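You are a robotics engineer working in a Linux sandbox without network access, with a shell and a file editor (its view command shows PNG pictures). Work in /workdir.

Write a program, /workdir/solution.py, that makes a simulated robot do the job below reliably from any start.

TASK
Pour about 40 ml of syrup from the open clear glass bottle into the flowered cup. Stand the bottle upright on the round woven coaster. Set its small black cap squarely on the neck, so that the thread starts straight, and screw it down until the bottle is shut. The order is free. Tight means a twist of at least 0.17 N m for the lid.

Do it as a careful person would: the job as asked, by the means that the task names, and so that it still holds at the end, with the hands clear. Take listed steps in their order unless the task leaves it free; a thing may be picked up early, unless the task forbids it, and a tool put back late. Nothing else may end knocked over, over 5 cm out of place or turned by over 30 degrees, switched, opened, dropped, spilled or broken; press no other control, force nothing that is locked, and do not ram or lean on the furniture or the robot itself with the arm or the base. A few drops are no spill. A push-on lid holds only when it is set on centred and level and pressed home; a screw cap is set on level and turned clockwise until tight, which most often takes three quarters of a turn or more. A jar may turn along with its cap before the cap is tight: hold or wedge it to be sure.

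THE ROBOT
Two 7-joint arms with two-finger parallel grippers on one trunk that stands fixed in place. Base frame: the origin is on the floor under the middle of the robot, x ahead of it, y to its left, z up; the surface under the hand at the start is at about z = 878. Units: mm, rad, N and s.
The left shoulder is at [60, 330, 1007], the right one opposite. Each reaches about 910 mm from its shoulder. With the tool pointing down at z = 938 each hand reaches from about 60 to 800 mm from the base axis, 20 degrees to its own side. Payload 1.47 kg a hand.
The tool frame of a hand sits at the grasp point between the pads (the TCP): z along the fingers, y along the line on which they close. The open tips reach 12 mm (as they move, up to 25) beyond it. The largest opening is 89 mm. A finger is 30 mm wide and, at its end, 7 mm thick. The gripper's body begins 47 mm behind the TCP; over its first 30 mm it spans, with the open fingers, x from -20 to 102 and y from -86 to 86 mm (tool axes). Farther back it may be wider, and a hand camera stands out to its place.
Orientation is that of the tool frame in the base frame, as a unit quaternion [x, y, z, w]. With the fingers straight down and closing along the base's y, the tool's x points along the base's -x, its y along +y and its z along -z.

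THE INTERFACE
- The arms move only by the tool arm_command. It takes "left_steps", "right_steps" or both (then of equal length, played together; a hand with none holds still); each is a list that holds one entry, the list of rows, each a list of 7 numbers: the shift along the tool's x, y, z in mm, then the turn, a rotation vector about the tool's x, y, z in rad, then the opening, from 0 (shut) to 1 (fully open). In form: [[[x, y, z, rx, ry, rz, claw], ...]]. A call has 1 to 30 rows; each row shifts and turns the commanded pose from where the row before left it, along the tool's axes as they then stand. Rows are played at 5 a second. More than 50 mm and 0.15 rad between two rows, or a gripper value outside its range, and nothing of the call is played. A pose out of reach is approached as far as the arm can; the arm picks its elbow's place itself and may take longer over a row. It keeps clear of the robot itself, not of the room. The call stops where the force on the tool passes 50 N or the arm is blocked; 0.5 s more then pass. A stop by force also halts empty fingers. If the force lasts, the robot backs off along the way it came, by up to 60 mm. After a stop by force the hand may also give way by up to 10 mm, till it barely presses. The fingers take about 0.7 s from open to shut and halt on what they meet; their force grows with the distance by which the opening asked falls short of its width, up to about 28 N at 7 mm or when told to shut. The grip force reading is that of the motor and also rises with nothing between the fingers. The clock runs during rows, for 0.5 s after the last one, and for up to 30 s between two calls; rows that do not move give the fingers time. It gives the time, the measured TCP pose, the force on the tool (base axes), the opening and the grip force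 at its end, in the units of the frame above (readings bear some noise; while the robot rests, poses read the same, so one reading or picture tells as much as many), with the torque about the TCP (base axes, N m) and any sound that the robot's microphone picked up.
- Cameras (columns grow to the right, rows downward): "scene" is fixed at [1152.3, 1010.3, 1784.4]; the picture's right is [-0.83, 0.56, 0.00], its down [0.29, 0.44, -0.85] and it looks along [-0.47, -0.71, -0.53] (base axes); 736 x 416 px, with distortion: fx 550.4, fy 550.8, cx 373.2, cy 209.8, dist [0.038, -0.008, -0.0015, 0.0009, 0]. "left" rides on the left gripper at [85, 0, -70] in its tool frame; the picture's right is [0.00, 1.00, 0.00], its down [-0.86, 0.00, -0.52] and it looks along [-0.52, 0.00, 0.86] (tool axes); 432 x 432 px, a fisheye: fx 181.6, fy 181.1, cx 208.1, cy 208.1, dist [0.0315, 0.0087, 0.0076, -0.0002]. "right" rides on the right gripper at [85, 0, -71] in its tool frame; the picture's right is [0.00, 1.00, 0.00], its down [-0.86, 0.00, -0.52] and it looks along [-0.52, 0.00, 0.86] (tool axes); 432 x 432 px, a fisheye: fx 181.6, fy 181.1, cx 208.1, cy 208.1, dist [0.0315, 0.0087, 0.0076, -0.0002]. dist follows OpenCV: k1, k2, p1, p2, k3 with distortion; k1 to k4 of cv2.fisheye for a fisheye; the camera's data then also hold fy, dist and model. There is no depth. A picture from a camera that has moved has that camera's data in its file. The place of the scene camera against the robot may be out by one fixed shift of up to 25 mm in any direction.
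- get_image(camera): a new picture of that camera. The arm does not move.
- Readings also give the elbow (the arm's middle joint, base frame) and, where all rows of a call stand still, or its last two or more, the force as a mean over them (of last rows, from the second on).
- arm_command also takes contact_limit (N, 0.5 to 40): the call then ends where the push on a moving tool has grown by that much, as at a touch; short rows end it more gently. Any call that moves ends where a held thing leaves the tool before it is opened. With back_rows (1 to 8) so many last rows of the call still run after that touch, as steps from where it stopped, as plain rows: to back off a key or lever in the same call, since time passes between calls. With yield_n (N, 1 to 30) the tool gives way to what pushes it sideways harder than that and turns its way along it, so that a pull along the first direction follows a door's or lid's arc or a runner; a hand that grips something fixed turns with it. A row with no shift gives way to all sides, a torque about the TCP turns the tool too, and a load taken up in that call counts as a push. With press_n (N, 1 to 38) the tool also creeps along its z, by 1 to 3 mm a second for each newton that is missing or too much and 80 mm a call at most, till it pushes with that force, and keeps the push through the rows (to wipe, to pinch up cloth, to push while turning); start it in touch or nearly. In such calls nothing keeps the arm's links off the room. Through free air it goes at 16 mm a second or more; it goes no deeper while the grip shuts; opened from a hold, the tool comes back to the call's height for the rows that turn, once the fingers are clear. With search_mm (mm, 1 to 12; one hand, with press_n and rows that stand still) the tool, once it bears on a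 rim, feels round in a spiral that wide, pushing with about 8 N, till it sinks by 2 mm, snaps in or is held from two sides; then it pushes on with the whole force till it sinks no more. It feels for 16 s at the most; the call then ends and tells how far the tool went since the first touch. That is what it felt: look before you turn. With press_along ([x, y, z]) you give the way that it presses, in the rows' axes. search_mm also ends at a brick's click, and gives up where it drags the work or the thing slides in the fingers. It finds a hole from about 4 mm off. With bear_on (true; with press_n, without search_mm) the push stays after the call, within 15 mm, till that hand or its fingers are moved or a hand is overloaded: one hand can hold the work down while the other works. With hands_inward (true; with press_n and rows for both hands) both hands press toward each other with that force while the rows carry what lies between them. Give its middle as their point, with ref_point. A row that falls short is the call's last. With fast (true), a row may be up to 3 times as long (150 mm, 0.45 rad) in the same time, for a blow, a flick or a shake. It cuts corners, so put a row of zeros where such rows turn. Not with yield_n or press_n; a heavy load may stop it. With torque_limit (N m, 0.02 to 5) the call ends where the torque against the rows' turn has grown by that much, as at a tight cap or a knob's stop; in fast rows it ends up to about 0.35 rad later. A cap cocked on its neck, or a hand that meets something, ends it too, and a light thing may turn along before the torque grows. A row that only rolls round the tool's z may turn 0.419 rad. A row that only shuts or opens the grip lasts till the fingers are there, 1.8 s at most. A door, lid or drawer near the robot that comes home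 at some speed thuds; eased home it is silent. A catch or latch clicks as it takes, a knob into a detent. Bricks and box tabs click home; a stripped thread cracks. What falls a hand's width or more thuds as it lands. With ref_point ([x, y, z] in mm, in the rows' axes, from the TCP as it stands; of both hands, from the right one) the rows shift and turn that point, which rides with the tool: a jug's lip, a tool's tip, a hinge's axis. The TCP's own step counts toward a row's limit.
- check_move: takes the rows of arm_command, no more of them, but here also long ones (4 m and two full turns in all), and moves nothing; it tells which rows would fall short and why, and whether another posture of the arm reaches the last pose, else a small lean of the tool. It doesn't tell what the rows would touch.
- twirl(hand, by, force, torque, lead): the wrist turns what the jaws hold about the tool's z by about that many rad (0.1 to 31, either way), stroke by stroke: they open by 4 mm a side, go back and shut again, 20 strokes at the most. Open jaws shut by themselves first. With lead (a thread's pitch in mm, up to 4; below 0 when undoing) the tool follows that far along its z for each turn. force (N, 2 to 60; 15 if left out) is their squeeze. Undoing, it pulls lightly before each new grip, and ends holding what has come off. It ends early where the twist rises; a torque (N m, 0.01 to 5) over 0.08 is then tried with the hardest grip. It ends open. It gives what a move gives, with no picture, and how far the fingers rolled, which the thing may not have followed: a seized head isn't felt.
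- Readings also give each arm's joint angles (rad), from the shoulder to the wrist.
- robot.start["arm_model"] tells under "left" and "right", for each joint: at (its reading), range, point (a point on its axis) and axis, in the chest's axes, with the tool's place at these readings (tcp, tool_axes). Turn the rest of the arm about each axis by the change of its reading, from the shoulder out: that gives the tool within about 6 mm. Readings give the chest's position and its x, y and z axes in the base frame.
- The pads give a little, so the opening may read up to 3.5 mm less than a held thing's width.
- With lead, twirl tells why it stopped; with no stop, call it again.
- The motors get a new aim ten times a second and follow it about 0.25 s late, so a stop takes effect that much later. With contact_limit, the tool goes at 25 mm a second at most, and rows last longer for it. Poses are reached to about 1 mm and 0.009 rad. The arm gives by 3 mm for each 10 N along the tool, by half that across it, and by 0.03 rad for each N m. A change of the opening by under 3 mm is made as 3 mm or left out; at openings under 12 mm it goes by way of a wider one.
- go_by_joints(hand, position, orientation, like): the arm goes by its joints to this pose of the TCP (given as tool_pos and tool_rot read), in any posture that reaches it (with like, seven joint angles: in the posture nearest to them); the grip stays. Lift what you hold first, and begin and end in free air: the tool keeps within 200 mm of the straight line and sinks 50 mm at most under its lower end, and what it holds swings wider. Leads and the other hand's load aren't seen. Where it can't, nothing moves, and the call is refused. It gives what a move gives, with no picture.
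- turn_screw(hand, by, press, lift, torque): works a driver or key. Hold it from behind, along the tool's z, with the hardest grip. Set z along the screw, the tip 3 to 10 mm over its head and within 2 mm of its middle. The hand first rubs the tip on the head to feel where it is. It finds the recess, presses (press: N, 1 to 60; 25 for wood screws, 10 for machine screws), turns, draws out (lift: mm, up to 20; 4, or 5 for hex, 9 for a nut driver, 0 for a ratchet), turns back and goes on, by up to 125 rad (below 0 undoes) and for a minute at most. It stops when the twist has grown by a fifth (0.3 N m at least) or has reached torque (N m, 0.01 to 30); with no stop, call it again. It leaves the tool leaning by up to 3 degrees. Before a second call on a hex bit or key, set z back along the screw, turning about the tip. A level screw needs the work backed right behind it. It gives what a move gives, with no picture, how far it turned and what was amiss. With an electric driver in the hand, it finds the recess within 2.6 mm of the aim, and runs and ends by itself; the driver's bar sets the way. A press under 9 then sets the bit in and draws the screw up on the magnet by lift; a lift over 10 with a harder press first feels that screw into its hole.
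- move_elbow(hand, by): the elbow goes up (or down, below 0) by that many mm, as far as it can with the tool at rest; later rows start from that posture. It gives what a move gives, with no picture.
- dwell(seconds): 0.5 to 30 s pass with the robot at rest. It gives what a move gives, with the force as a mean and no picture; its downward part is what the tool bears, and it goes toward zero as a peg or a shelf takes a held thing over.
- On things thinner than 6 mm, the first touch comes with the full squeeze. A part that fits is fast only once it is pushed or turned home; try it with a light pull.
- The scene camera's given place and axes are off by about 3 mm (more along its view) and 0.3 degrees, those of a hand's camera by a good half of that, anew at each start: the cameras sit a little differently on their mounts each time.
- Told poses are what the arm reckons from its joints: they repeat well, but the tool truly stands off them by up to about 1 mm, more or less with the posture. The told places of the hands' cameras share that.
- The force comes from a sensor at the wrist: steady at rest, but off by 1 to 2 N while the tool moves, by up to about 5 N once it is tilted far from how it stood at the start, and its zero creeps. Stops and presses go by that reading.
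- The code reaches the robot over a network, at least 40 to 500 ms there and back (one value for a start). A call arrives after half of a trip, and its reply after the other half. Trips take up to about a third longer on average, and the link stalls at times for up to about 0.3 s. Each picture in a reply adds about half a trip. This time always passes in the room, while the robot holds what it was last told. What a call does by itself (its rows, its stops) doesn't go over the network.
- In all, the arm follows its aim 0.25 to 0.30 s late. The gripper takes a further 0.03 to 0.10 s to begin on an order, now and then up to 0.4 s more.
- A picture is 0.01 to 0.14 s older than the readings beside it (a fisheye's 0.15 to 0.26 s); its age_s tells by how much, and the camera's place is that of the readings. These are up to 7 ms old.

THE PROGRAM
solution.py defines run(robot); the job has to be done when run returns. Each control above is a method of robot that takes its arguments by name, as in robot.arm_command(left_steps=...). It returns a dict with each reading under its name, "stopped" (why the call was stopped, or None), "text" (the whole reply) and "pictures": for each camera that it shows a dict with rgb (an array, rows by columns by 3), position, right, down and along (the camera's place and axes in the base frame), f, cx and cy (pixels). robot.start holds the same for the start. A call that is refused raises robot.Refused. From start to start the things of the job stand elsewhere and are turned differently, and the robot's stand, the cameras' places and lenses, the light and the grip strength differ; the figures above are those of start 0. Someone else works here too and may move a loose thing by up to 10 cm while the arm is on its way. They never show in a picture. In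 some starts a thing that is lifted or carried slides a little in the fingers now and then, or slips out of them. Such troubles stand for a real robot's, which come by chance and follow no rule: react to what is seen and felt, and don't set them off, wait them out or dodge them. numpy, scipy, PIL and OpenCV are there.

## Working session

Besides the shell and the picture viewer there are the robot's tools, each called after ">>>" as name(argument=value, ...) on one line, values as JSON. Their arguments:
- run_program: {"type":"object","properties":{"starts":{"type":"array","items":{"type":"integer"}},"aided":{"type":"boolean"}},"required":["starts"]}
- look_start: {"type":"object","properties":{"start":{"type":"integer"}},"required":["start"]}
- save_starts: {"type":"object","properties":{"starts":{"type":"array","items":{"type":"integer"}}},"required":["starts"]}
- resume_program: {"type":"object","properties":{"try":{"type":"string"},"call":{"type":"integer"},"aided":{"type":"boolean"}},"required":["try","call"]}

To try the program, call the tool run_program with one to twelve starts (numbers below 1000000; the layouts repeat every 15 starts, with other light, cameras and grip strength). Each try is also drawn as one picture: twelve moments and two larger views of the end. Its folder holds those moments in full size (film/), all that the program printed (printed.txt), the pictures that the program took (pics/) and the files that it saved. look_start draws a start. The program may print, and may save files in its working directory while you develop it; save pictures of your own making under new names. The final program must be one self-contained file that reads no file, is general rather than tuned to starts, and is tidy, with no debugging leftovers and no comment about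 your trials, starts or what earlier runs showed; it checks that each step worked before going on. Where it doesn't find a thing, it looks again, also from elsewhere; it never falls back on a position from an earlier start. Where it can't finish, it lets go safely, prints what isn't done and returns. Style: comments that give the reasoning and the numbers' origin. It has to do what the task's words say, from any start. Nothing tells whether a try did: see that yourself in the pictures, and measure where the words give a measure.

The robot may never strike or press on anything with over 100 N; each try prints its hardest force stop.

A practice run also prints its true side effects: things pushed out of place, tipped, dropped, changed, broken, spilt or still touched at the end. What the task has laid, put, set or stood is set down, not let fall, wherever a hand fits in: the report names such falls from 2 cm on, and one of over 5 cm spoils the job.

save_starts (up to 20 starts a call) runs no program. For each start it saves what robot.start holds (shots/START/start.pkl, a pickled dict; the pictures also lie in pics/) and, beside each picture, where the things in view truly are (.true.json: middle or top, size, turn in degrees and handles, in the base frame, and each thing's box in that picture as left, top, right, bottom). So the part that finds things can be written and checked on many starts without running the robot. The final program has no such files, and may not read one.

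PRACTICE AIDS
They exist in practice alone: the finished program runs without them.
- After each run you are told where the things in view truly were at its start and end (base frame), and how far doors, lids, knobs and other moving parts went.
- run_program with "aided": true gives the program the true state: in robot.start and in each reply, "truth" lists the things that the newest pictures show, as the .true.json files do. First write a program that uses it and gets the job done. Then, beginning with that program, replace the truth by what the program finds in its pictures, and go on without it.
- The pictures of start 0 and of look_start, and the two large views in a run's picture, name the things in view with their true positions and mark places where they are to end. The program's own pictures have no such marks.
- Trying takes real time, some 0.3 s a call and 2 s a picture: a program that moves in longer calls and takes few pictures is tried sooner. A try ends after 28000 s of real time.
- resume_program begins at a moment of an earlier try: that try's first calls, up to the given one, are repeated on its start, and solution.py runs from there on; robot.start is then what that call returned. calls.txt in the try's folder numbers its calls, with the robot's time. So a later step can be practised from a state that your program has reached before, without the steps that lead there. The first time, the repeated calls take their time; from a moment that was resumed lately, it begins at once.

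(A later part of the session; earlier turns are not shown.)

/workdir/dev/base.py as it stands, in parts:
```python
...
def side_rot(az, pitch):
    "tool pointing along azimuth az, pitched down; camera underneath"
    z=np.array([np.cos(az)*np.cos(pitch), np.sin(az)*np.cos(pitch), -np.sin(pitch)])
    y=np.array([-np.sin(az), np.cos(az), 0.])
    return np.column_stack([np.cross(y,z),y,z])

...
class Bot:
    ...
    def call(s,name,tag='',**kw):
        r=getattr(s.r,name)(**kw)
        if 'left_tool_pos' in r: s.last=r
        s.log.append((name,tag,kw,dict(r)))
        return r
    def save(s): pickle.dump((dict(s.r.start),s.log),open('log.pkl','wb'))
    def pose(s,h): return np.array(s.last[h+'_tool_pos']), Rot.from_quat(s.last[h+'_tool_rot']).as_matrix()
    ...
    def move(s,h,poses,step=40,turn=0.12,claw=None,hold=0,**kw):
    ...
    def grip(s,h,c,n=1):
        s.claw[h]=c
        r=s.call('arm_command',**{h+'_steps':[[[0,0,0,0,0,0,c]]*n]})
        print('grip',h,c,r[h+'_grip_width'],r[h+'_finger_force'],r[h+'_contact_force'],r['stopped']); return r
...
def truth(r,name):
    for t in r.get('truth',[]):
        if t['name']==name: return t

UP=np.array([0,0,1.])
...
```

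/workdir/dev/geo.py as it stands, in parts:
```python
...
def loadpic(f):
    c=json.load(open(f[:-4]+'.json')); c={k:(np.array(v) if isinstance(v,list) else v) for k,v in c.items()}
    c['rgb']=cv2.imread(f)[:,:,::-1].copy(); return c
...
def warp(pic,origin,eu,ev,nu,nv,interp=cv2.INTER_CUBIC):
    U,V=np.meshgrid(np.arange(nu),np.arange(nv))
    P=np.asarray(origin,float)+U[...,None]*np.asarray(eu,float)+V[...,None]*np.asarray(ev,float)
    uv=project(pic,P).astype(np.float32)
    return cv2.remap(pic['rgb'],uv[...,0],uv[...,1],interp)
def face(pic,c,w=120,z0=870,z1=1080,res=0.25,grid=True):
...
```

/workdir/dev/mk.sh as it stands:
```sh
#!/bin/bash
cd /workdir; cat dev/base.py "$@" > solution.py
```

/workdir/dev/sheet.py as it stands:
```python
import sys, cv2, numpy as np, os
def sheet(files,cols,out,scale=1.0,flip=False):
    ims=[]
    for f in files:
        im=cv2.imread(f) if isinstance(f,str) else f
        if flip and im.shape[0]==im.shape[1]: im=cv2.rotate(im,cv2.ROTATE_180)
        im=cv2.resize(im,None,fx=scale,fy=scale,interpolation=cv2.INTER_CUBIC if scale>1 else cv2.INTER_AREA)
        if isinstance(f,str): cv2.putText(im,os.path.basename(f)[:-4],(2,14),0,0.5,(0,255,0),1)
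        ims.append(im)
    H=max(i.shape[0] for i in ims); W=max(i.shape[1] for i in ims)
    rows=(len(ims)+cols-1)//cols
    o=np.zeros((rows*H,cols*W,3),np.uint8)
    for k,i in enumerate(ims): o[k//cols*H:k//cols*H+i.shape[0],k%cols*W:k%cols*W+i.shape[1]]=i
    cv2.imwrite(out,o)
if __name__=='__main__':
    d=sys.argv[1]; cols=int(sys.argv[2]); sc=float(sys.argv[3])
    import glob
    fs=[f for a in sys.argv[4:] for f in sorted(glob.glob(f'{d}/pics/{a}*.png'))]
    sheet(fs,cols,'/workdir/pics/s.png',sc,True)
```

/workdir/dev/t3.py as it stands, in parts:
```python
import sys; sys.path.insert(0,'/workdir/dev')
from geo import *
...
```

```bash
cd /workdir; cut -c1-420 runs/006_start6/printed.txt | head -12; python3 dev/sheet.py runs/006_start6 4 1.0 '*right'
```

```text
dict_keys(['stopped', 'text', 'time', 'left_tool_pos', 'left_tool_rot', 'left_contact_force', 'left_wrist_torque', 'left_grip_width', 'left_finger_force', 'left_joint angles', 'left_elbow', 'right_tool_pos', 'right_tool_rot', 'right_contact_force', 'right_wrist_torque', 'right_grip_width', 'right_finger_force', 'right_joint angles', 'right_elbow', "right joints allow a turn about the tool's z of", 'chest position', '
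t=38.4 right at [ 513.1   22.4 1123.8] err [-1.9 -1.1 -1.2] rot [-0.32 -0.32  0.16] q [-1.81 -0.93  1.43  0.96  1.07  2.02  1.77] F [0.1, 0.0, -0.1] w 35.3
   truth lid ([513.0, 24.0, 1094.0], -64.0, 0, [1083.0, 1105.0])
t=40.0 right at [ 514.5   23.6 1109. ] err [-0.5  0.1  4. ] rot [-0.   -0.    0.16] q [-1.78 -0.97  1.39  1.02  1.11  2.    1.74] F [-1.8, 0.4, 8.4] w 35.3
   truth lid ([515.0, 25.0, 1080.0], -64.0, 0, [1069.0, 1091.0])
STOP stopped in row 4 (right hand): the force on the tool changed by as much as was asked; the commanded pose now lies on the row's line, as far along as the tool got
t=41.8 right at [ 514.3   23.6 1108.3] err [-0.7  0.1 37.3] rot [-0.   -0.16  0.16] q [-1.77 -0.97  1.39  1.03  1.1   2.    1.74] F [-0.1, 0.1, 0.3] w 35.3
   truth lid ([515.0, 25.0, 1079.0], -64.0, 4, [1066.0, 1091.0])
{'stopped': None, 'time': 44.0, 'left_contact_force': [1.6, 2.2, -4.3], 'left_mean force': [1.83, 2.15, -4.03], 'left_wrist_torque': [-0.15, 0.08, -0.21], 'left_grip_width': 52.4, 'left_finger_force': 27.4, 'right_tool_pos': [514.6, 23.7, 1107.8], 'right_tool_rot': [0.708, -0.706, 0.001, 0.002], 'right_contact_force': [-0.2, 0.1, 4.4], 'right_mean force': [-0.29, 0.1, 3.74], 'right_wrist_torque': [-0.03, -0.02, 0.0],
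   truth lid ([515.0, 25.0, 1079.0], -64.0, 4, [1066.0, 1091.0])
{'stopped': 'the grip shut on nothing', 'time': 62.5, 'left_contact_force': [2.2, 2.0, -1.3], 'left_mean force': [1.54, 1.73, 2.55], 'left_wrist_torque': [-0.3, 0.1, -0.23], 'left_grip_width': 52.4, 'left_finger_force': 27.5, 'right_tool_pos': [514.4, 22.6, 1099.9], 'right_tool_rot': [0.985, -0.174, -0.003, 0.0], 'right_contact_force': [-0.2, 0.0, 0.4], 'right_mean force': [0.2, 0.25, 1.38], 'right_wrist_torque': [0.
   truth lid ([516.0, 24.0, 1064.0], -112.0, 0, [1053.0, 1076.0])
```

View /workdir/pics/s.png

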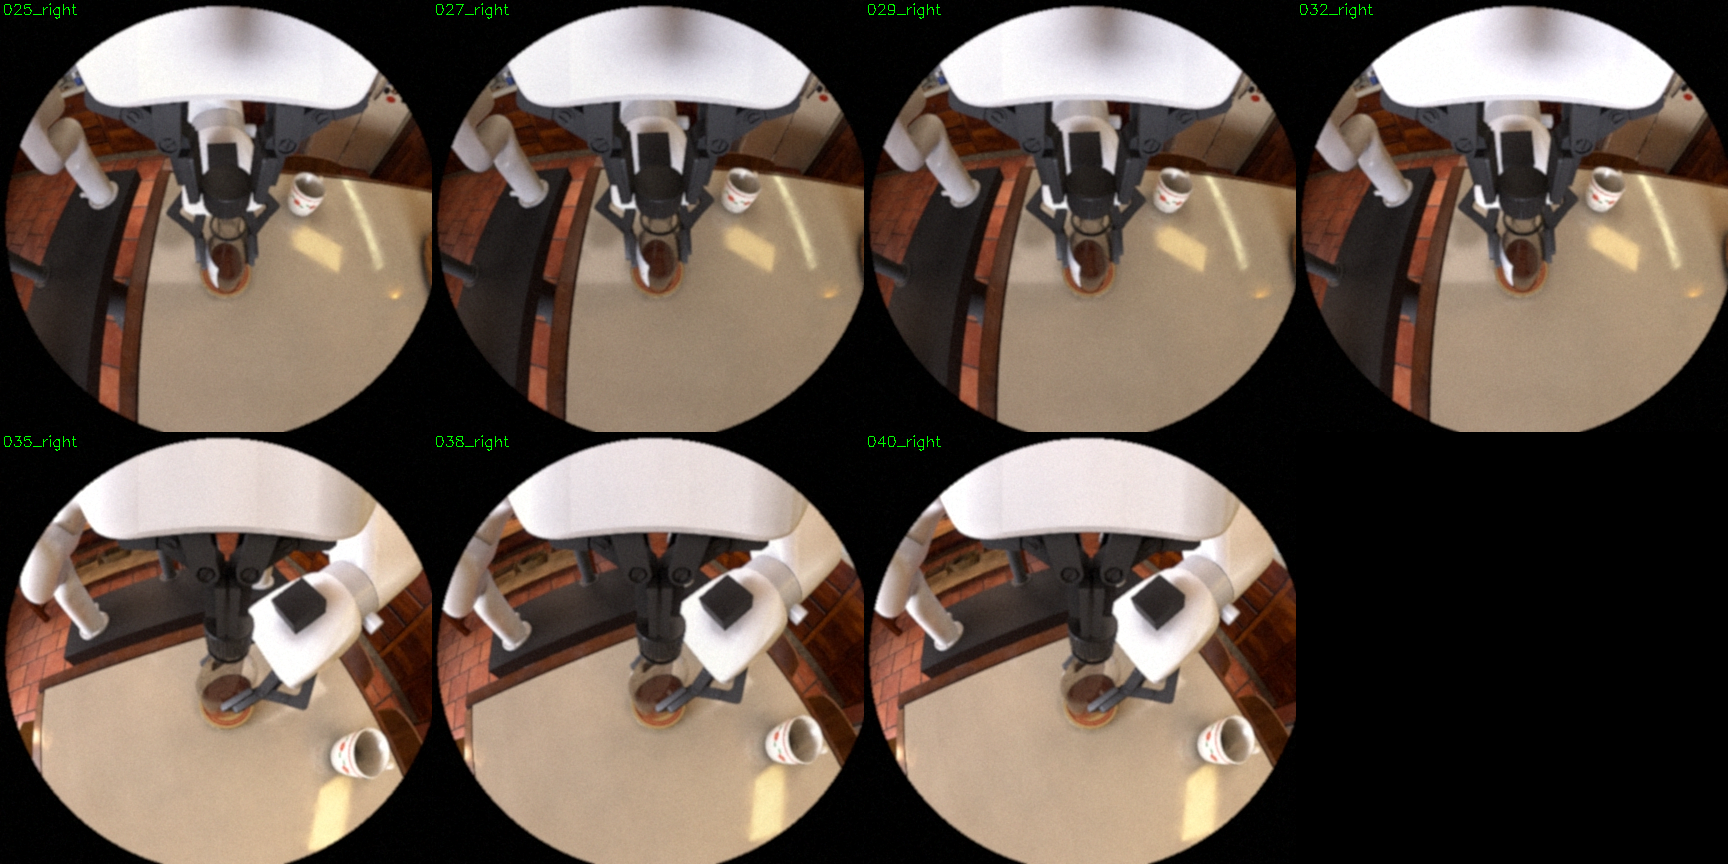

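```bash
cd /workdir; tail -n 8 runs/006_start6/calls.txt; cat > dev/e6.py <<'EOF'

def run(robot):
    b=Bot(robot)
    try:
        D=np.radians
        def tr(cam,name):
            r=b.call('get_image',camera=cam); t=truth(r,name); t2=truth(r,'syrup bottle'); print('   truth',name,t and (t['centre'],t['yaw'],t['tilt'],t['foot_top_z']),t2 and (t2['centre'],t2['yaw'])); return t
        def show(r): print({k:v for k,v in r.items() if k not in ('text','truth','pictures') and not k.startswith(('chest','left_j','left_e','right_e','left_tool','left_f','left_c'))})
        h='right'; p,R=b.pose(h)
        n=np.array([515,24,1069.])
        Rd=side_rot(D(120),np.pi/2)
        b.grip(h,0.62)
        b.move(h,[(n+UP*40,Rd),(n+UP*8,Rd)],step=10); tr(h,'lid')
        for i in range(6):
            r=b.call('twirl',hand=h,by=2.0,force=15,torque=0.25,lead=3); show(r); tr(h,'lid')
            if r['stopped']: break
        b.grip(h,0)
        for i in range(3):
            r=b.call('arm_command',right_steps=[[[0,0,0,0,0,0.03,0]]*10],torque_limit=0.3); show(r); tr(h,'lid')
        b.grip(h,0.62); tr(h,'lid')
    finally:
        b.save()
EOF
dev/mk.sh dev/e6.py
```

```text
24 44.3 s get_image
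25 62.5 s twirl
26 62.8 s get_image
27 78.2 s twirl
28 78.4 s get_image
29 80.8 s twirl
30 81.0 s get_image
31 81.3 s get_image
```

>>> resume_program(try="runs/006_start6", call=25, aided=true)

```text
start 6: the program ran to its end; ended at 101 s after 14 calls; force stops 0; side effects: syrup bottle is still touched; picture: runs/007_start6/film.png
truly, at the start (base frame, mm): syrup bottle middle [494.0, -184.0, 971.0], turned -52.0 degrees; floral cup middle [697.0, 186.0, 914.0], turned 41.0 degrees; woven coaster middle [515.0, 24.0, 883.0], turned 5.0 degrees; lid middle [580.0, -200.0, 891.0], turned -90.0 degrees
truly, at the end (base frame, mm): syrup bottle middle [516.0, 24.0, 977.0], turned -88.0 degrees; floral cup middle [697.0, 186.0, 914.0], turned 41.0 degrees; woven coaster middle [515.0, 24.0, 883.0], turned 5.0 degrees; lid middle [516.0, 24.0, 1061.0], turned 26.0 degrees
pped in row 3 (right hand): the torque grew by the amount asked; the commanded pose is now the measured one', 'time': 95.2, 'left_wrist_torque': [-0.24, 0.15, -0.03], 'left_grip_width': 52.4, 'right_tool_pos': [515.9, 23.6, 1076.6], 'right_tool_rot': [-0.687, 0.727, -0.001, -0.001], 'right_contact_force': [-0.1, -0.1, 0.2], 'right_wrist_torque': [0.05, 0.01, -0.18], 'right_grip_width': 35.3, 'right_finger_force': 28.1, 'right_joint angles': [-1.689, -0.904, 1.536, 1.173, 0.948, 1.84, 1.808], "right joints allow a turn about the tool's z of": [1.222, -5.236], 'stopped in row 3 (right hand)': 'the torque grew by the amount asked; the commanded pose is now the measured one'}
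   truth lid ([516.0, 23.0, 1062.0], 31.0, 0, [1051.0, 1073.0]) ([516.0, 23.0, 978.0], -85.0)
{'stopped': 'stopped in row 4 (right hand): the torque grew by the amount asked; the commanded pose is now the measured one', 'time': 96.9, 'left_wrist_torque': [-0.27, 0.16, -0.02], 'left_grip_width': 52.4, 'right_tool_pos': [515.7, 24.2, 1076.5], 'right_tool_rot': [-0.671, 0.742, -0.002, -0.001], 'right_contact_force': [-0.6, -0.2, 0.2], 'right_wrist_torque': [0.05, 0.02, -0.22], 'right_grip_width': 35.3, 'right_finger_force': 28.0, 'right_joint angles': [-1.688, -0.908, 1.532, 1.173, 0.953, 1.841, 1.852], "right joints allow a turn about the tool's z of": [1.222, -5.236], 'stopped in row 4 (right hand)': 'the torque grew by the amount asked; the commanded pose is now the measured one'}
   truth lid ([516.0, 24.0, 1062.0], 29.0, 0, [1051.0, 1073.0]) ([516.0, 24.0, 978.0], -86.0)
{'stopped': 'stopped in row 4 (right hand): the torque grew by the amount asked; the commanded pose is now the measured one', 'time': 98.7, 'left_wrist_torque': [-0.21, 0.12, 0.03], 'left_grip_width': 52.4, 'right_tool_pos': [515.8, 24.1, 1076.7], 'right_tool_rot': [-0.653, 0.757, -0.002, -0.001], 'right_contact_force': [0.1, -0.1, 0.4], 'right_wrist_torque': [0.04, -0.01, -0.26], 'right_grip_width': 35.3, 'right_finger_force': 27.3, 'right_joint angles': [-1.689, -0.911, 1.527, 1.173, 0.956, 1.843, 1.895], "right joints allow a turn about the tool's z of": [1.222, -5.236], 'stopped in row 4 (right hand)': 'the torque grew by the amount asked; the commanded pose is now the measured one'}
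   truth lid ([516.0, 24.0, 1062.0], 26.0, 0, [1051.0, 1073.0]) ([516.0, 24.0, 978.0], -87.0)
grip right 0.62 55.2 0.1 [-0.2, -0.3, 0.1] None
   truth lid ([516.0, 24.0, 1061.0], 26.0, 0, [1050.0, 1073.0]) ([516.0, 24.0, 977.0], -88.0)
```

```bash
cd /workdir; sed -e "s/'//g" -e 's/right_//g' runs/007_start6/printed.txt | cut -c1-700
```

```text
grip right 0.62 55.7 0.1 [0.2, -0.3, 0.1] None
t=69.0 right at [ 514.4   22.7 1077.1] err [-0.6 -1.3  0.1] rot [-0.   -0.   -0.26] q [-1.68 -0.87  1.57  1.19  0.9   1.81  1.24] F [0.1, -0.2, -0.3] w 55.7
   truth lid ([516.0, 24.0, 1063.0], 125.0, 0, [1052.0, 1074.0]) ([515.0, 23.0, 978.0], -85.0)
{stopped: the twist at the wrist rose to the torque asked for, time: 91.6, left_mean force: [1.53, 2.27, -3.65], left_wrist_torque: [-0.24, 0.12, -0.21], left_grip_width: 52.4, tool_pos: [515.9, 23.5, 1076.7], tool_rot: [-0.697, 0.717, -0.002, -0.001], contact_force: [0.0, -0.1, 0.1], mean force: [0.05, -0.09, 0.1], wrist_torque: [0.03, -0.01, -0.01], grip_width: 53.2, finger_force: 0.1, joint angles: [-1.686, -0.902, 1.538, 1.176, 0.944, 1.836, 1.782], fingers rolled: 1.082, strokes: 3}
   truth lid ([516.0, 23.0, 1062.0], 33.0, 0, [1051.0, 1073.0]) ([515.0, 23.0, 978.0], -85.0)
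grip right 0 35.3 27.5 [-0.2, -0.2, 0.4] None
{stopped: stopped in row 3 (right hand): the torque grew by the amount asked; the commanded pose is now the measured one, time: 95.2, left_wrist_torque: [-0.24, 0.15, -0.03], left_grip_width: 52.4, tool_pos: [515.9, 23.6, 1076.6], tool_rot: [-0.687, 0.727, -0.001, -0.001], contact_force: [-0.1, -0.1, 0.2], wrist_torque: [0.05, 0.01, -0.18], grip_width: 35.3, finger_force: 28.1, joint angles: [-1.689, -0.904, 1.536, 1.173, 0.948, 1.84, 1.808], "right joints allow a turn about the tools z of": [1.222, -5.236], stopped in row 3 (right hand): the torque grew by the amount asked; the commanded pose is now the measured one}
   truth lid ([516.0, 23.0, 1062.0], 31.0, 0, [1051.0, 1073.0]) ([516.0, 23.0, 978.0], -85.0)
{stopped: stopped in row 4 (right hand): the torque grew by the amount asked; the commanded pose is now the measured one, time: 96.9, left_wrist_torque: [-0.27, 0.16, -0.02], left_grip_width: 52.4, tool_pos: [515.7, 24.2, 1076.5], tool_rot: [-0.671, 0.742, -0.002, -0.001], contact_force: [-0.6, -0.2, 0.2], wrist_torque: [0.05, 0.02, -0.22], grip_width: 35.3, finger_force: 28.0, joint angles: [-1.688, -0.908, 1.532, 1.173, 0.953, 1.841, 1.852], "right joints allow a turn about the tools z of": [1.222, -5.236], stopped in row 4 (right hand): the torque grew by the amount asked; the commanded pose is now the measured one}
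   truth lid ([516.0, 24.0, 1062.0], 29.0, 0, [1051.0, 1073.0]) ([516.0, 24.0, 978.0], -86.0)
{stopped: stopped in row 4 (right hand): the torque grew by the amount asked; the commanded pose is now the measured one, time: 98.7, left_wrist_torque: [-0.21, 0.12, 0.03], left_grip_width: 52.4, tool_pos: [515.8, 24.1, 1076.7], tool_rot: [-0.653, 0.757, -0.002, -0.001], contact_force: [0.1, -0.1, 0.4], wrist_torque: [0.04, -0.01, -0.26], grip_width: 35.3, finger_force: 27.3, joint angles: [-1.689, -0.911, 1.527, 1.173, 0.956, 1.843, 1.895], "right joints allow a turn about the tools z of": [1.222, -5.236], stopped in row 4 (right hand): the torque grew by the amount asked; the commanded pose is now the measured one}
   truth lid ([516.0, 24.0, 1062.0], 26.0, 0, [1051.0, 1073.0]) ([516.0, 24.0, 978.0], -87.0)
grip right 0.62 55.2 0.1 [-0.2, -0.3, 0.1] None
   truth lid ([516.0, 24.0, 1061.0], 26.0, 0, [1050.0, 1073.0]) ([516.0, 24.0, 977.0], -88.0)
```

```bash
cd /workdir; cat > dev/t4.py <<'EOF'
import sys; sys.path.insert(0,'/workdir/dev')
from geo import *
from base import *
st,log=pickle.load(open('runs/002_start13/log.pkl','rb'))
pic=loadpic('runs/002_start13/pics/019_left.png')
R=Rot.from_quat([-0.022, 0.866, 0.014, 0.499]).as_matrix(); p=np.array([675.1,-244.6,968.9])
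res=0.5
im=warp(pic,p+R@[-130,0,60],R@[0,0,-res],R@[res,0,0],800,560)[:,:,::-1]
im=(255*(im/255.)**0.55).astype(np.uint8).copy()
for z in range(50,-340,-25):
    u=int((60-z)/res); cv2.line(im,(u,0),(u,560),(0,160,0),1); cv2.putText(im,str(z),(u,12),0,0.35,(0,255,0),1)
for x in range(-125,150,25):
    v=int((x+130)/res); cv2.line(im,(0,v),(800,v),(0,160,0),1); cv2.putText(im,str(x),(0,v),0,0.35,(0,255,0),1)
a=im
# table edge and chairs, seen from the low camera
outs=[a]
for s in (1,4):
    pic=loadpic(f'shots/{s}/pics/000_scene.png')
pic=loadpic('runs/002_start13/pics/006_right.png')
im=face(pic,[681,-244],w=140,res=0.375)
outs.append(im)
cv2.imwrite('pics/s.png',np.hstack(outs))
# plan views of the table
tiles=[]
for s in (0,15,1,16):
    pic=loadpic(f'shots/{s}/pics/000_scene.png')
    tiles.append(warp(pic,[1300,650,900],[0,-3,0],[-3,0,0],433,380)[:,:,::-1])
cv2.imwrite('pics/s2.png',np.hstack(tiles))
EOF
python3 dev/t4.py
```

```text
(no output)
```

View /workdir/pics/s.png

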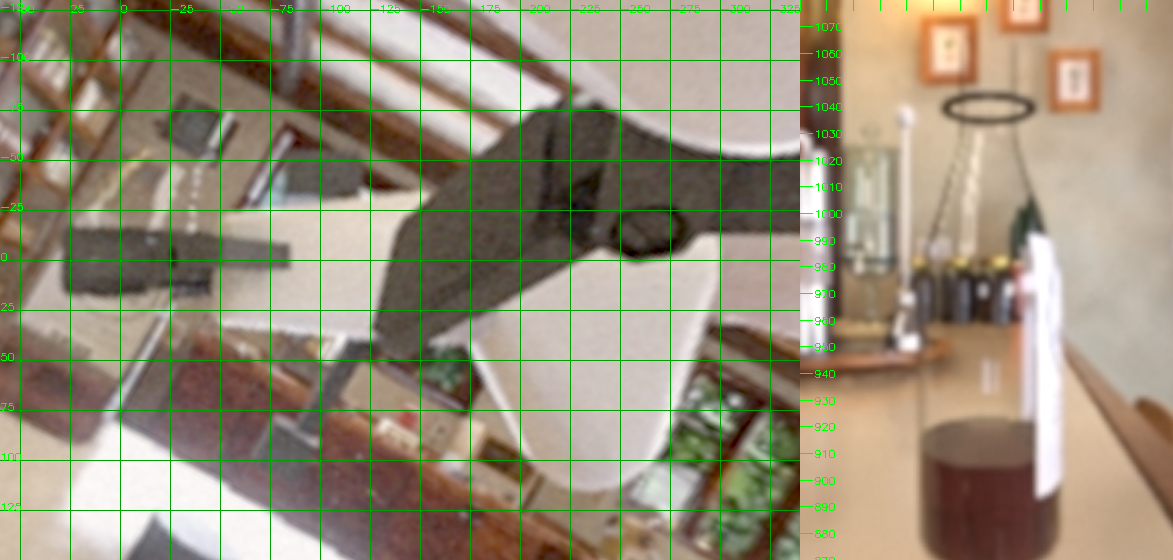

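View /workdir/pics/s2.png

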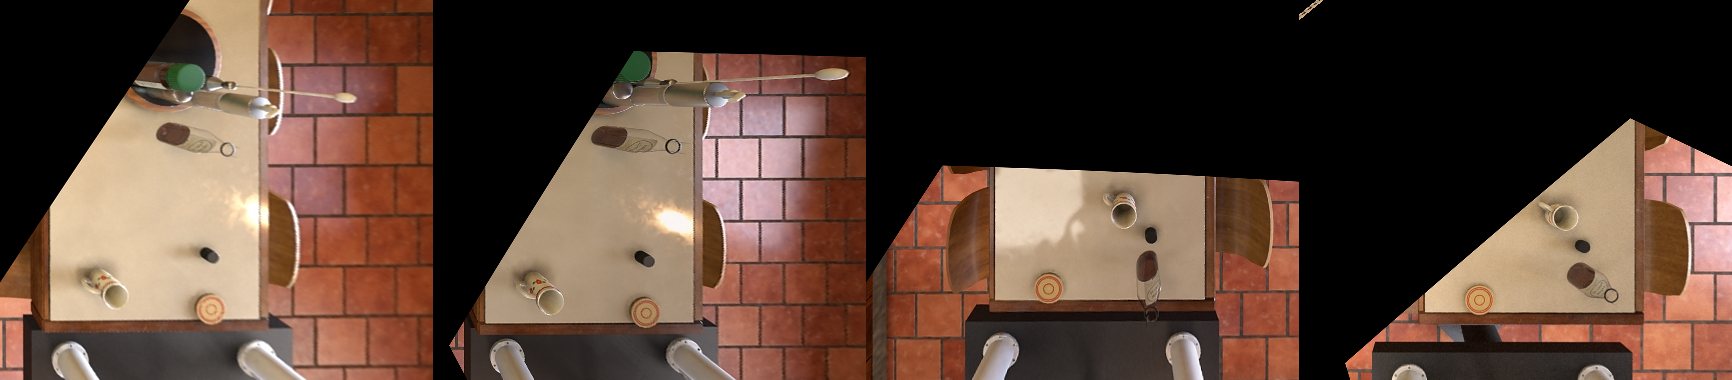

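```bash
mkdir -p /workdir/src && cd /workdir && cat > src/00_head.py <<'EOF'
"""Pour 40 ml of syrup into the cup, screw the cap on, stand the bottle on the coaster.

The left hand holds the bottle from the side with its camera underneath, where it
reads the syrup level through the glass. The right hand watches the cup and works
the cap from above. Every route is first rehearsed on a model of the arm, and every
thing is looked at again from close by just before it is used.

Units are mm, rad, N and s, in the robot's base frame, unless a name says otherwise.
"""
from collections import namedtuple
from itertools import product

import cv2
import numpy as np
from scipy import ndimage
from scipy.optimize import minimize
from scipy.spatial.transform import Rotation

rad = np.radians
UP = np.array([0.0, 0.0, 1.0])
HANDS = ("left", "right")
OTHER = {"left": "right", "right": "left"}
SIDE = {"left": 1.0, "right": -1.0}  # sign of y on a hand's own side

# ---- The things (sizes of the parts, heights from the foot) ----
TABLE = 880.0  # nominal top; whatever is set down or picked low is guided by touch
BOTTLE_A, BOTTLE_B, BOTTLE_H = 37.5, 26.0, 183.0  # half axes of the oval body, height
SYRUP_A, SYRUP_B, SYRUP_FLOOR = 36.0, 24.5, 4.0  # the same inside the glass
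NECK_R = 13.0
RING_R, RING_H = 16.0, 160.0  # the black collar, the only part of the neck that shows well
CUP_R, CUP_H, HANDLE_REACH = 35.0, 68.0, 76.0
CAP_R, CAP_H = 18.0, 22.0
COASTER_R, COASTER_H = 46.0, 6.0

# ---- The hand ----
FULL_OPENING = 89.0
LENS = np.array([85.0, 0.0, -70.0])  # the hand camera in the tool frame
LENS_TILT = rad(31)  # between its view and the fingers
TIP = 23.0  # how far the tips reach beyond the TCP when about 36 mm apart

# ---- How the bottle is held ----
# At 75 mm the pads are on the straight part of the body (it tapers from 100 mm on)
# and near its centre of mass. Pitched by 30 degrees and 6 mm short of the axis, the
# camera clears the table by 20 mm and the gripper's body the shoulder by 8 mm.
GRIP_H, GRIP_SHORT, GRIP_PITCH = 75.0, 6.0, rad(30)
SAFE_Z = 1220.0  # joint moves sink 50 mm and the camera hangs 105 mm: still over the bottle


class Setback(Exception):
    """A step did not work out; the caller looks again and retries."""


class GiveUp(Exception):
    """The job cannot be finished."""


# ======================================================================= geometry

def heading(azimuth):
    return np.array([np.cos(azimuth), np.sin(azimuth), 0.0])


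def azimuth_of(v):
    return float(np.arctan2(v[1], v[0]))


def wrap(angle, period=2 * np.pi):
    return (angle + period / 2) % period - period / 2


def at(place, z):
    """The point at height z over a place."""
    return np.array([place[0], place[1], z], float)


def apart(a, b):
    """Distance in plan."""
    return float(np.hypot(a[0] - b[0], a[1] - b[1]))


def turn(vector):
    return Rotation.from_rotvec(vector).as_matrix()


def turn_between(R0, R1):
    """Rotation vector from R0 to R1, in the axes of R0."""
    return Rotation.from_matrix(R0.T @ R1).as_rotvec()


def tool_axes(azimuth, pitch):
    """Fingers along `azimuth`, `pitch` below level, closing level, camera underneath."""
    z = heading(azimuth) * np.cos(pitch) - UP * np.sin(pitch)
    y = heading(azimuth + np.pi / 2)
    return np.column_stack([np.cross(y, z), y, z])


def view_pose(target, azimuth, elevation, distance):
    """Tool pose that shows `target` from `elevation`, clear of the fingers.

    They cover the picture from 10 degrees off its middle, so the target is put 8
    degrees to the other side."""
    lens = target - distance * tool_axes(azimuth, elevation)[:, 2]
    R = tool_axes(azimuth, elevation + LENS_TILT - rad(8))
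    return lens - R @ LENS, R


def side_grip(foot, azimuth):
    """Tool pose that holds an upright bottle whose foot is at `foot`."""
    return foot + GRIP_H * UP - GRIP_SHORT * heading(azimuth), tool_axes(azimuth, GRIP_PITCH)


# The held bottle in the tool frame: its foot, and its axes (x ahead, z up its axis).
HELD_AXES = tool_axes(0.0, GRIP_PITCH).T
HELD_FOOT = HELD_AXES @ np.array([GRIP_SHORT, 0.0, -GRIP_H])


def in_steps(start, poses, step, angle):
    """The poses, with enough in between that none is more than a step from the last."""
    (p0, R0), out = start, []
    for p1, R1, *rest in poses:
        w = turn_between(R0, R1)
        n = max(1, int(np.ceil(max(np.linalg.norm(p1 - p0) / step, np.linalg.norm(w) / angle))))
        shares = np.arange(1, n + 1) / n
        for share, R in zip(shares, R0 @ turn(shares[:, None] * w)):
            out.append((p0 + (p1 - p0) * share, R, *rest))
        p0, R0 = p1, R1
    return out

EOF
cat > src/10_arm.py <<'EOF'

# ===================================================================== arm model

# Balls (x, y, z, radius) in the tool frame that cover the hand, after the gripper's data.
FINGER_BALLS = [(0, s * 47, 2, 16) for s in (-1, 1)]
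HAND_BALLS = np.array(
    FINGER_BALLS
    + [(0, s * 52, -30, 17) for s in (-1, 1)] + [(0, s * 72, -55, 14) for s in (-1, 1)]  # linkage
    + [(3, s * 28, -82, 34) for s in (-1, 1)] + [(3, 0, -125, 52), (-35, 0, -100, 27)]  # body
    + [(92, 0, -82, 21), (60, 0, -105, 14)]  # camera and stalk
    + [(0, 0, -175, 50), (0, 0, -240, 55)], float)  # wrist
LINK_RADII = np.array([65.0, 60.0, 65.0, 70.0, 75.0, 65.0])  # wrist joint to upper arm
BALL_RADII = np.concatenate([HAND_BALLS[:, 3], LINK_RADII])
BOTTLE_BALLS = np.array([(*(HELD_FOOT + HELD_AXES[:, 2] * h), r)
                         for h, r in ((18, 42), (60, 38), (100, 38), (135, 27), (168, 18))])

# Starting guesses that lead to each kind of posture: three places of the elbow,
# and the wrist bent either way to either side.
POSTURE_SEEDS = np.array([
    (j1, 0.2, j3, 1.7, s * j5, j6, s * j7)
    for j1, j3 in ((0.9, -0.6), (0.3, 0.0), (-0.3, 0.6)) for s in (-1, 1)
    for j5, j6, j7 in ((0.7, -0.6, 2.5), (1.9, -0.8, 1.2), (1.2, 0.6, 1.8), (2.4, 0.4, 0.6),
                       (0.1, 1.4, 2.2), (0.1, 1.4, 0.7))])


class Arm:
    """Kinematics of one arm, for many postures at once (arrays of n by 7 angles)."""

    def __init__(self, model, chest, chest_axes):
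        self.zero = np.array(model["at"])
        self.low, self.high = np.array(model["range"]).T
        self.points = np.array(model["point"]) @ chest_axes + chest
        axes = np.array(model["axis"]) @ chest_axes
        self.axes = axes / np.linalg.norm(axes, axis=1, keepdims=True)
        self.tcp = np.array(model["tcp"]) @ chest_axes + chest
        self.tool = Rotation.from_matrix((np.array(model["tool_axes"]) @ chest_axes).T).as_matrix()
        self.cross = np.array([np.cross(np.eye(3), a) for a in self.axes])
        self.shoulder = self.points[1]

    def forward(self, Q):
        """TCP, tool axes, and a point and the direction of each joint's axis."""
        change = (Q - self.zero)[..., None, None]
        turns = np.eye(3) + np.sin(change) * self.cross + (1 - np.cos(change)) * (self.cross @ self.cross)
        R, shift = np.tile(np.eye(3), (len(Q), 1, 1)), np.zeros((len(Q), 3))
        points, axes = np.zeros((2, len(Q), 7, 3))
        for j in range(7):
            points[:, j], axes[:, j] = R @ self.points[j] + shift, R @ self.axes[j]
            R = R @ turns[:, j]
            shift = points[:, j] - R @ self.points[j]
        return R @ self.tcp + shift, R @ self.tool, points, axes

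    def solve(self, p, R, Q, rounds, margin):
        """Move Q by least joint motion to the poses, as the robot does. Gives Q, reached."""
        low, high, scale = self.low + margin, self.high - margin, 300.0  # mm that weigh as 1 rad
        for done in range(rounds + 1):
            tcp, tool, points, axes = self.forward(Q)
            twist = Rotation.from_matrix(R @ tool.transpose(0, 2, 1), ).as_rotvec()
            error = np.hstack([(p - tcp) / scale, twist])
            reached = np.linalg.norm(error, axis=1) < 4e-3
            if done == rounds or reached.all():
                return Q, reached
            J = np.concatenate([np.cross(axes, tcp[:, None] - points) / scale, axes], axis=2)
            for _ in range(2):  # the second pass leaves out joints that push against their end
                normal = J.transpose(0, 2, 1) @ J + 1e-3 * np.eye(6)
                step = (J @ np.linalg.solve(normal, error[..., None]))[..., 0]
                J = J * ~((Q <= low) & (step < 0) | (Q >= high) & (step > 0))[..., None]
            step /= np.maximum(1.0, 2 * np.abs(step).max(axis=1, keepdims=True))
            Q = np.clip(Q + step, low, high)

    def postures(self, p, R):
        """Distinct elbow-up postures that reach a pose."""
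        Q, good = self.solve(p, R, POSTURE_SEEDS, 40, 0.15)
        good &= (self.forward(Q)[2][:, 3, 2] > self.shoulder[2] + 100) & (np.abs(Q[:, [0, 2]]).max(axis=1) < 2)
        distinct = []
        for q in Q[good]:
            if all(np.abs(q - known).max() > 0.7 for known in distinct):
                distinct.append(q)
        return distinct

    def balls(self, Q):
        """Centres of the balls that cover hand and arm; also the TCP and tool axes."""
        tcp, tool, points, _ = self.forward(Q)
        elbow, wrist = points[:, 3], points[:, 5]
        links = [wrist + (elbow - wrist) * s for s in (0, 0.3, 0.55, 0.8, 1)] + [(elbow + self.shoulder) / 2]
        hand = tcp[:, None] + HAND_BALLS[:, :3] @ tool.transpose(0, 2, 1)
        return np.concatenate([hand, np.stack(links, axis=1)], axis=1), tcp, tool


# ====================================================================== planning

# A route is a list of (position, axes, mode) with a cost and whatever describes it.
# The mode tells how the bottle counts on the way to that pose.
FREE, CLOSE, LOADED = range(3)  # an obstacle; about to be gripped; riding in the hand
Route = namedtuple("Route", "poses cost about")
Plan = namedtuple("Plan", "cost hand route posture")  # posture None: start as the arm stands
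Post = namedtuple("Post", "place radius top")  # an upright cylinder to keep off


def gap_to_posts(centres, radii, posts):
    """Smallest gap between each set of balls and the posts."""
    gap = np.full(len(centres), np.inf)
    for post in posts:
        aside = np.linalg.norm(centres[..., :2] - post.place[:2], axis=-1) - post.radius
        above = centres[..., 2] - post.top
        gap = np.minimum(gap, (np.hypot(np.maximum(aside, 0), np.maximum(above, 0)) - radii).min(axis=1))
    return gap


class Room:
    """What one arm has to keep clear of."""

    def __init__(self, things, bottle, robot_posts, other_arm, far_x):
        self.things, self.bottle = things, bottle
        self.robot_posts, self.other_arm, self.far_x = robot_posts, other_arm, far_x

    def gap(self, arm, Q, modes):
        centres, tcp, tool = arm.balls(Q)
        # Tips and linkage go near the table only on purpose, so they are left out of that.
        over_table = (centres[..., 2] - BALL_RADII - TABLE)[:, 4:].min(axis=1)
        low = centres[..., 2] - BALL_RADII < TABLE + 310  # the tallest thing on the far tray
        before_tray = np.where(low, self.far_x - centres[..., 0] - BALL_RADII, np.inf).min(axis=1)
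        between = np.linalg.norm(centres[:, :, None] - self.other_arm, axis=-1)
        gap = np.min([over_table + 10, before_tray, gap_to_posts(centres, BALL_RADII, self.things),
                      gap_to_posts(centres[:, :-3], BALL_RADII[:-3], self.robot_posts),
                      (between - BALL_RADII[:, None] - BALL_RADII).min(axis=(1, 2))], axis=0)
        gap = np.where(modes == FREE, np.minimum(gap, gap_to_posts(centres, BALL_RADII, self.bottle)), gap)
        load = tcp[:, None] + BOTTLE_BALLS[:, :3] @ tool.transpose(0, 2, 1)
        load_gap = np.minimum(gap_to_posts(load, BOTTLE_BALLS[:, 3], self.things),
                              self.far_x - (load[..., 0] + BOTTLE_BALLS[:, 3]).max(axis=1))
        return np.where(modes == LOADED, np.minimum(gap, load_gap), gap)


def rehearse(arm, room, tracks, Q):
    """Follow each track of poses from its posture; gives a cost, infinite where it fails.

    The robot's own solver differs a little from this one, so routes that come near a
    joint's end, full stretch or an obstacle, or that whip a joint round, cost more."""
    n = len(tracks)
    Q, lengths = np.array(Q), np.array([len(track) for track in tracks])
    margin, gap, bend, whip = np.full(n, 0.5), np.full(n, 25.0), np.full(n, 30.0), np.zeros(n)
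    alive = np.ones(n, bool)
    for t in range(lengths.max()):
        live = np.flatnonzero(alive & (lengths > t))
        if not len(live):
            break
        p, R, modes = (np.array(part) for part in zip(*(tracks[i][t] for i in live)))
        q, reached = arm.solve(p, R, Q[live], 6, 0.02)
        whip[live] = np.maximum(whip[live], np.abs(q - Q[live]).max(axis=1))
        Q[live] = q
        margin[live] = np.minimum(margin[live], np.minimum(q - arm.low, arm.high - q).min(axis=1))
        gap[live] = np.minimum(gap[live], room.gap(arm, q, modes))
        stretch = np.linalg.norm(arm.forward(q)[2][:, 5] - arm.shoulder, axis=1)
        bend[live] = np.minimum(bend[live], 648.0 - stretch)  # upper arm and forearm in line
        alive[live] = reached & (gap[live] > 2) & (bend[live] > 3) & (whip[live] < 1.0)
    cost = 3 * (1 - margin / 0.5) ** 2 + 3 * (1 - gap / 25) ** 2 + 2 * (1 - bend / 30) ** 2 + 2 * whip
    return np.where(alive, cost, np.inf)

EOF
sed -i 's/transpose(0, 2, 1), ).as_rotvec/transpose(0, 2, 1)).as_rotvec/' src/10_arm.py
cat > src/20_body.py <<'EOF'

# ======================================================================== motion

class Body:
    """The robot with its latest readings, and moves that are planned and checked."""

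    def __init__(self, robot):
        self.robot, self.now = robot, robot.start
        chest, axes = np.array(self.now["chest position"]), np.array(self.now["chest axes"])
        self.arms = {h: Arm(robot.start["arm_model"][h], chest, axes) for h in HANDS}
        self.claw = {h: 1.0 for h in HANDS}
        self.places = {}  # name -> where the thing was last seen; only things that stand free
        self.far_x = 940.0  # the tray of tall condiments stands beyond what the arms can grip

    # ---- readings

    def call(self, control, **arguments):
        reply = getattr(self.robot, control)(**arguments)
        if "left_tool_pos" in reply:
            self.now = reply
        return reply

    def pose(self, hand):
        return np.array(self.now[hand + "_tool_pos"]), Rotation.from_quat(self.now[hand + "_tool_rot"]).as_matrix()

    def joints(self, hand):
        return np.array(self.now[hand + "_joint angles"])

    def width(self, hand):
        return self.now[hand + "_grip_width"]

    def picture(self, camera):
        """A new picture. It is up to 0.26 s old and the arm lags, so let the arm settle."""
        self.call("dwell", seconds=0.5)
        picture = self.call("get_image", camera=camera)["pictures"][camera]
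        return View(picture, camera, self.now, self.arms)

    # ---- planning

    def room(self, hand, ignore=()):
        shapes = {"cup": ((CUP_R + 6, CUP_H + 2), (HANDLE_REACH, CUP_H - 6)),  # its handle may point anywhere
                  "cap": ((CAP_R + 4, CAP_H),)}
        things = [Post(self.places[name], r, TABLE + h) for name in shapes
                  if name in self.places and name not in ignore for r, h in shapes[name]]
        bottle = [Post(self.places["bottle"], r, self.places["bottle"][2] + h)
                  for r, h in ((BOTTLE_A, 120), (25, BOTTLE_H + 10)) if "bottle" in self.places]
        bases = [Post(arm.shoulder, 65, arm.shoulder[2] + 60) for arm in self.arms.values()]
        mast = Post(np.array([60.0, 0.0]), 45, 3000)
        other = self.arms[OTHER[hand]].balls(self.joints(OTHER[hand])[None])[0][0]
        return Room(things, bottle, bases + [mast], other, self.far_x)

    def plans(self, hand, routes, any_posture, ignore=()):
        """The workable ways to follow one of the routes, cheapest first.

        With `any_posture` a route begins with a joint move to its first pose, which
        must be high up; otherwise it begins where the tool is."""
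        arm, q_now = self.arms[hand], self.joints(hand)
        options, tracks, known = [], [], {}
        for route in routes:
            if any_posture:
                first = route.poses[0]
                key = tuple(np.round(np.append(first[0], first[1]), 3))
                if key not in known:
                    known[key] = arm.postures(*first[:2])
                postures = known[key]
            else:
                first, postures = (*self.pose(hand), route.poses[0][2]), [None]
            if postures:
                track = in_steps(first[:2], route.poses, 30.0, 0.12)
                options += [(route, q) for q in postures]
                tracks += [track] * len(postures)
        if not options:
            return []
        starts = np.array([q_now if q is None else q for _, q in options])
        costs = rehearse(arm, self.room(hand, ignore), tracks, starts)
        costs += 0.1 * np.abs(starts - q_now).max(axis=1)
        plans = [Plan(cost + route.cost, hand, route, q) for cost, (route, q) in zip(costs, options) if cost < np.inf]
        return sorted(plans, key=lambda plan: plan.cost)

    def in_reach(self, hand, poses):
        """Ask the robot whether it can follow the poses from where it is."""
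        rows = self.rows(hand, poses, 1000.0, 1.0)[:30]
        return "fall short" not in self.call("check_move", **{hand + "_steps": [rows]})["text"]

    def begin(self, plans):
        """Take up the cheapest plan that the robot also finds in reach, and return it."""
        for plan in plans[:6]:
            poses = plan.route.poses
            if plan.posture is not None:
                if not self.swing(plan.hand, *poses[0][:2], plan.posture):
                    continue
            if self.in_reach(plan.hand, poses):
                return plan
        raise Setback("no clear way for the arm")

    # ---- moves

    def rows(self, hand, poses, step, angle):
        p0, R0 = self.pose(hand)
        rows = []
        for p, R, *_ in in_steps((p0, R0), poses, step, angle):
            rows.append([*map(float, R0.T @ (p - p0)), *map(float, turn_between(R0, R)), self.claw[hand]])
            p0, R0 = p, R
        return rows

    def play(self, hand, rows, **options):
        """Play rows, 30 a call. Gives why they were stopped, or None."""
        for first in range(0, len(rows), 30):
            stopped = self.call("arm_command", **{hand + "_steps": [rows[first:first + 30]]}, **options)["stopped"]
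            if stopped:
                return stopped
        return None

    def still(self, hand, n):
        return [[0.0] * 6 + [self.claw[hand]]] * n

    def move(self, hand, poses, step=40.0, angle=0.13):
        """Follow the poses, at `step` and `angle` a row, and check the arrival."""
        stopped = self.play(hand, self.rows(hand, poses, step, angle))
        p, R = self.pose(hand)
        if stopped or np.linalg.norm(p - poses[-1][0]) > 6 or np.linalg.norm(turn_between(R, poses[-1][1])) > 0.04:
            raise Setback(f"the {hand} hand did not arrive ({stopped or 'out of reach'})")

    def shift(self, hand, by, step=20.0):
        p, R = self.pose(hand)
        self.move(hand, [(p + by, R)], step)

    def touch(self, hand, pose, force, step=2.0):
        """Creep toward a pose until something pushes back. Tells whether it did."""
        stopped = self.play(hand, self.rows(hand, [pose], step, 0.05), contact_limit=force)
        if stopped and "left the tool" in stopped:
            raise Setback("the thing slipped out of the fingers")
        return bool(stopped)

    def grip(self, hand, opening):
        """Open or shut the fingers to `opening` mm; gives the width they stop at."""
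        self.claw[hand] = float(np.clip(opening / FULL_OPENING, 0, 1))
        self.play(hand, self.still(hand, 1))
        return self.width(hand)

    def rise(self, hand):
        """Lift an empty hand to where joint moves are safe, drawing in if it is stretched."""
        p, R = self.pose(hand)
        if p[2] > SAFE_Z - 30:
            return
        inward = -heading(azimuth_of(p - self.arms[hand].shoulder))
        routes = [Route([(at(p + inward * d, SAFE_Z), R, FREE)], abs(d) / 100, None) for d in (0, 50, 100, 160, -60)]
        plans = self.plans(hand, routes, False)
        self.play(hand, self.rows(hand, (plans[0].route if plans else routes[1]).poses, 40.0, 0.13))

    def swing(self, hand, p, R, posture):
        """Joint move of an empty hand to a high pose. Tells whether it got there."""
        self.rise(hand)
        try:
            self.call("go_by_joints", hand=hand, position=p.tolist(),
                      orientation=Rotation.from_matrix(R).as_quat().tolist(), like=posture.tolist())
        except self.robot.Refused:
            return False
        return np.linalg.norm(self.pose(hand)[0] - p) < 10

    def go_to_one_of(self, hand, poses):
        """Bring an empty hand to one of the poses (earlier ones preferred)."""
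        direct = [Route([(p, R, FREE)], 0.3 * i, None) for i, (p, R) in enumerate(poses)]
        from_above = [Route([(at(p, max(p[2], SAFE_Z)), R, FREE), (p, R, FREE)], 0.3 * i + 1.0, None)
                      for i, (p, R) in enumerate(poses)]
        plans = self.plans(hand, direct, False) + self.plans(hand, from_above, True)
        plan = self.begin(sorted(plans, key=lambda plan: plan.cost))
        if np.linalg.norm(self.pose(hand)[0] - plan.route.poses[-1][0]) > 3 or plan.posture is None:
            self.move(hand, plan.route.poses[-1:])

    def park(self, hand):
        """Put an empty hand out of the other's way, high on its own side."""
        s = SIDE[hand]
        if s * self.pose(hand)[0][1] > 330 and self.pose(hand)[0][2] > SAFE_Z - 30:
            return
        self.go_to_one_of(hand, [(np.array([380.0, s * 400, SAFE_Z + 30]), tool_axes(-s * rad(a), rad(75)))
                                 for a in (50, 80, 20)])

EOF
cat > src/30_view.py <<'EOF'

# ====================================================================== pictures

class View:
    """A picture with its camera's geometry."""

    def __init__(self, picture, camera, readings, arms):
        self.picture, self.camera = picture, camera
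EOF
cat > dev/build.sh <<'EOF'
#!/bin/bash
# usage: build.sh [extra files]   -> solution.py
cd /workdir; cat src/*.py "$@" > solution.py; python3 -m py_compile solution.py
EOF
chmod +x dev/build.sh
cat > dev/logger.py <<'EOF'

import pickle, traceback
np.set_printoptions(precision=2, suppress=True, linewidth=200)
class Logged:
    def __init__(s, robot): s._r=robot; s.start=robot.start; s.Refused=robot.Refused; s.log=[]; s.tag=''; s.truth={}; s._note(robot.start)
    def _note(s,r):
        for t in r.get('truth',[]):
            if t['name']=='lid' and t['centre'][0]>1000: continue
            s.truth[t['name']]=t
    def __getattr__(s,name):
        def f(**kw):
            r=getattr(s._r,name)(**kw); s.log.append((name,s.tag,kw,dict(r))); s._note(r); return r
        return f
    def save(s): pickle.dump((dict(s.start),s.log),open('log.pkl','wb'))
EOF
cat > dev/d1.py <<'EOF'

def run(robot):
    robot=Logged(robot); b=Body(robot); rng=np.random.default_rng(int(robot.start['left_tool_pos'][0]*10))
    try:
        T=lambda n: at(robot.truth[n]['centre'],TABLE)
        b.places={'bottle':T('syrup bottle'),'cup':T('floral cup')}
        for h in HANDS:
            s=SIDE[h]; robot.tag='survey'
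            b.go_to_one_of(h,[(np.array([520.,s*170,1250]),tool_axes(-s*rad(a),rad(80))) for a in (40,60,20)])
        for h in HANDS: b.picture(h)
        b.picture('scene')
        bot=T('syrup bottle')+[*rng.normal(size=2)*5,0]
        h='left' if bot[1]>0 else 'right'
        b.park(OTHER[h]); az=azimuth_of(bot-b.arms[h].shoulder); s=SIDE[h]
        for offs,els in (((-35,-20,-50),(75,65,55)),((10,20,-70),(55,45))):
            robot.tag='bottle'
            b.go_to_one_of(h,[view_pose(bot+UP*30,az+s*rad(o),rad(e),330) for e in els for o in offs]); b.picture(h)
        if h=='left': b.park(h)
        h='right'; s=-1
        for name,tag,d in (('floral cup','cup',260),('woven coaster','coaster',300),('lid','cap',250)):
            if name not in robot.truth: continue
            c=T(name)+[*rng.normal(size=2)*8,0]; az=azimuth_of(c-b.arms[h].shoulder); robot.tag=tag
            try:
                b.go_to_one_of(h,[view_pose(c+UP*(68 if tag=='cup' else 10),az+s*rad(o),rad(e),d) for e in (65,55,45,35) for o in (-30,0,30)]); b.picture(h)
            except Setback as e: print(tag,e)
    except Exception: traceback.print_exc(file=__import__('sys').stdout)
    finally: robot.save()
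EOF
dev/build.sh dev/logger.py dev/d1.py
```

```text
(no output)
```

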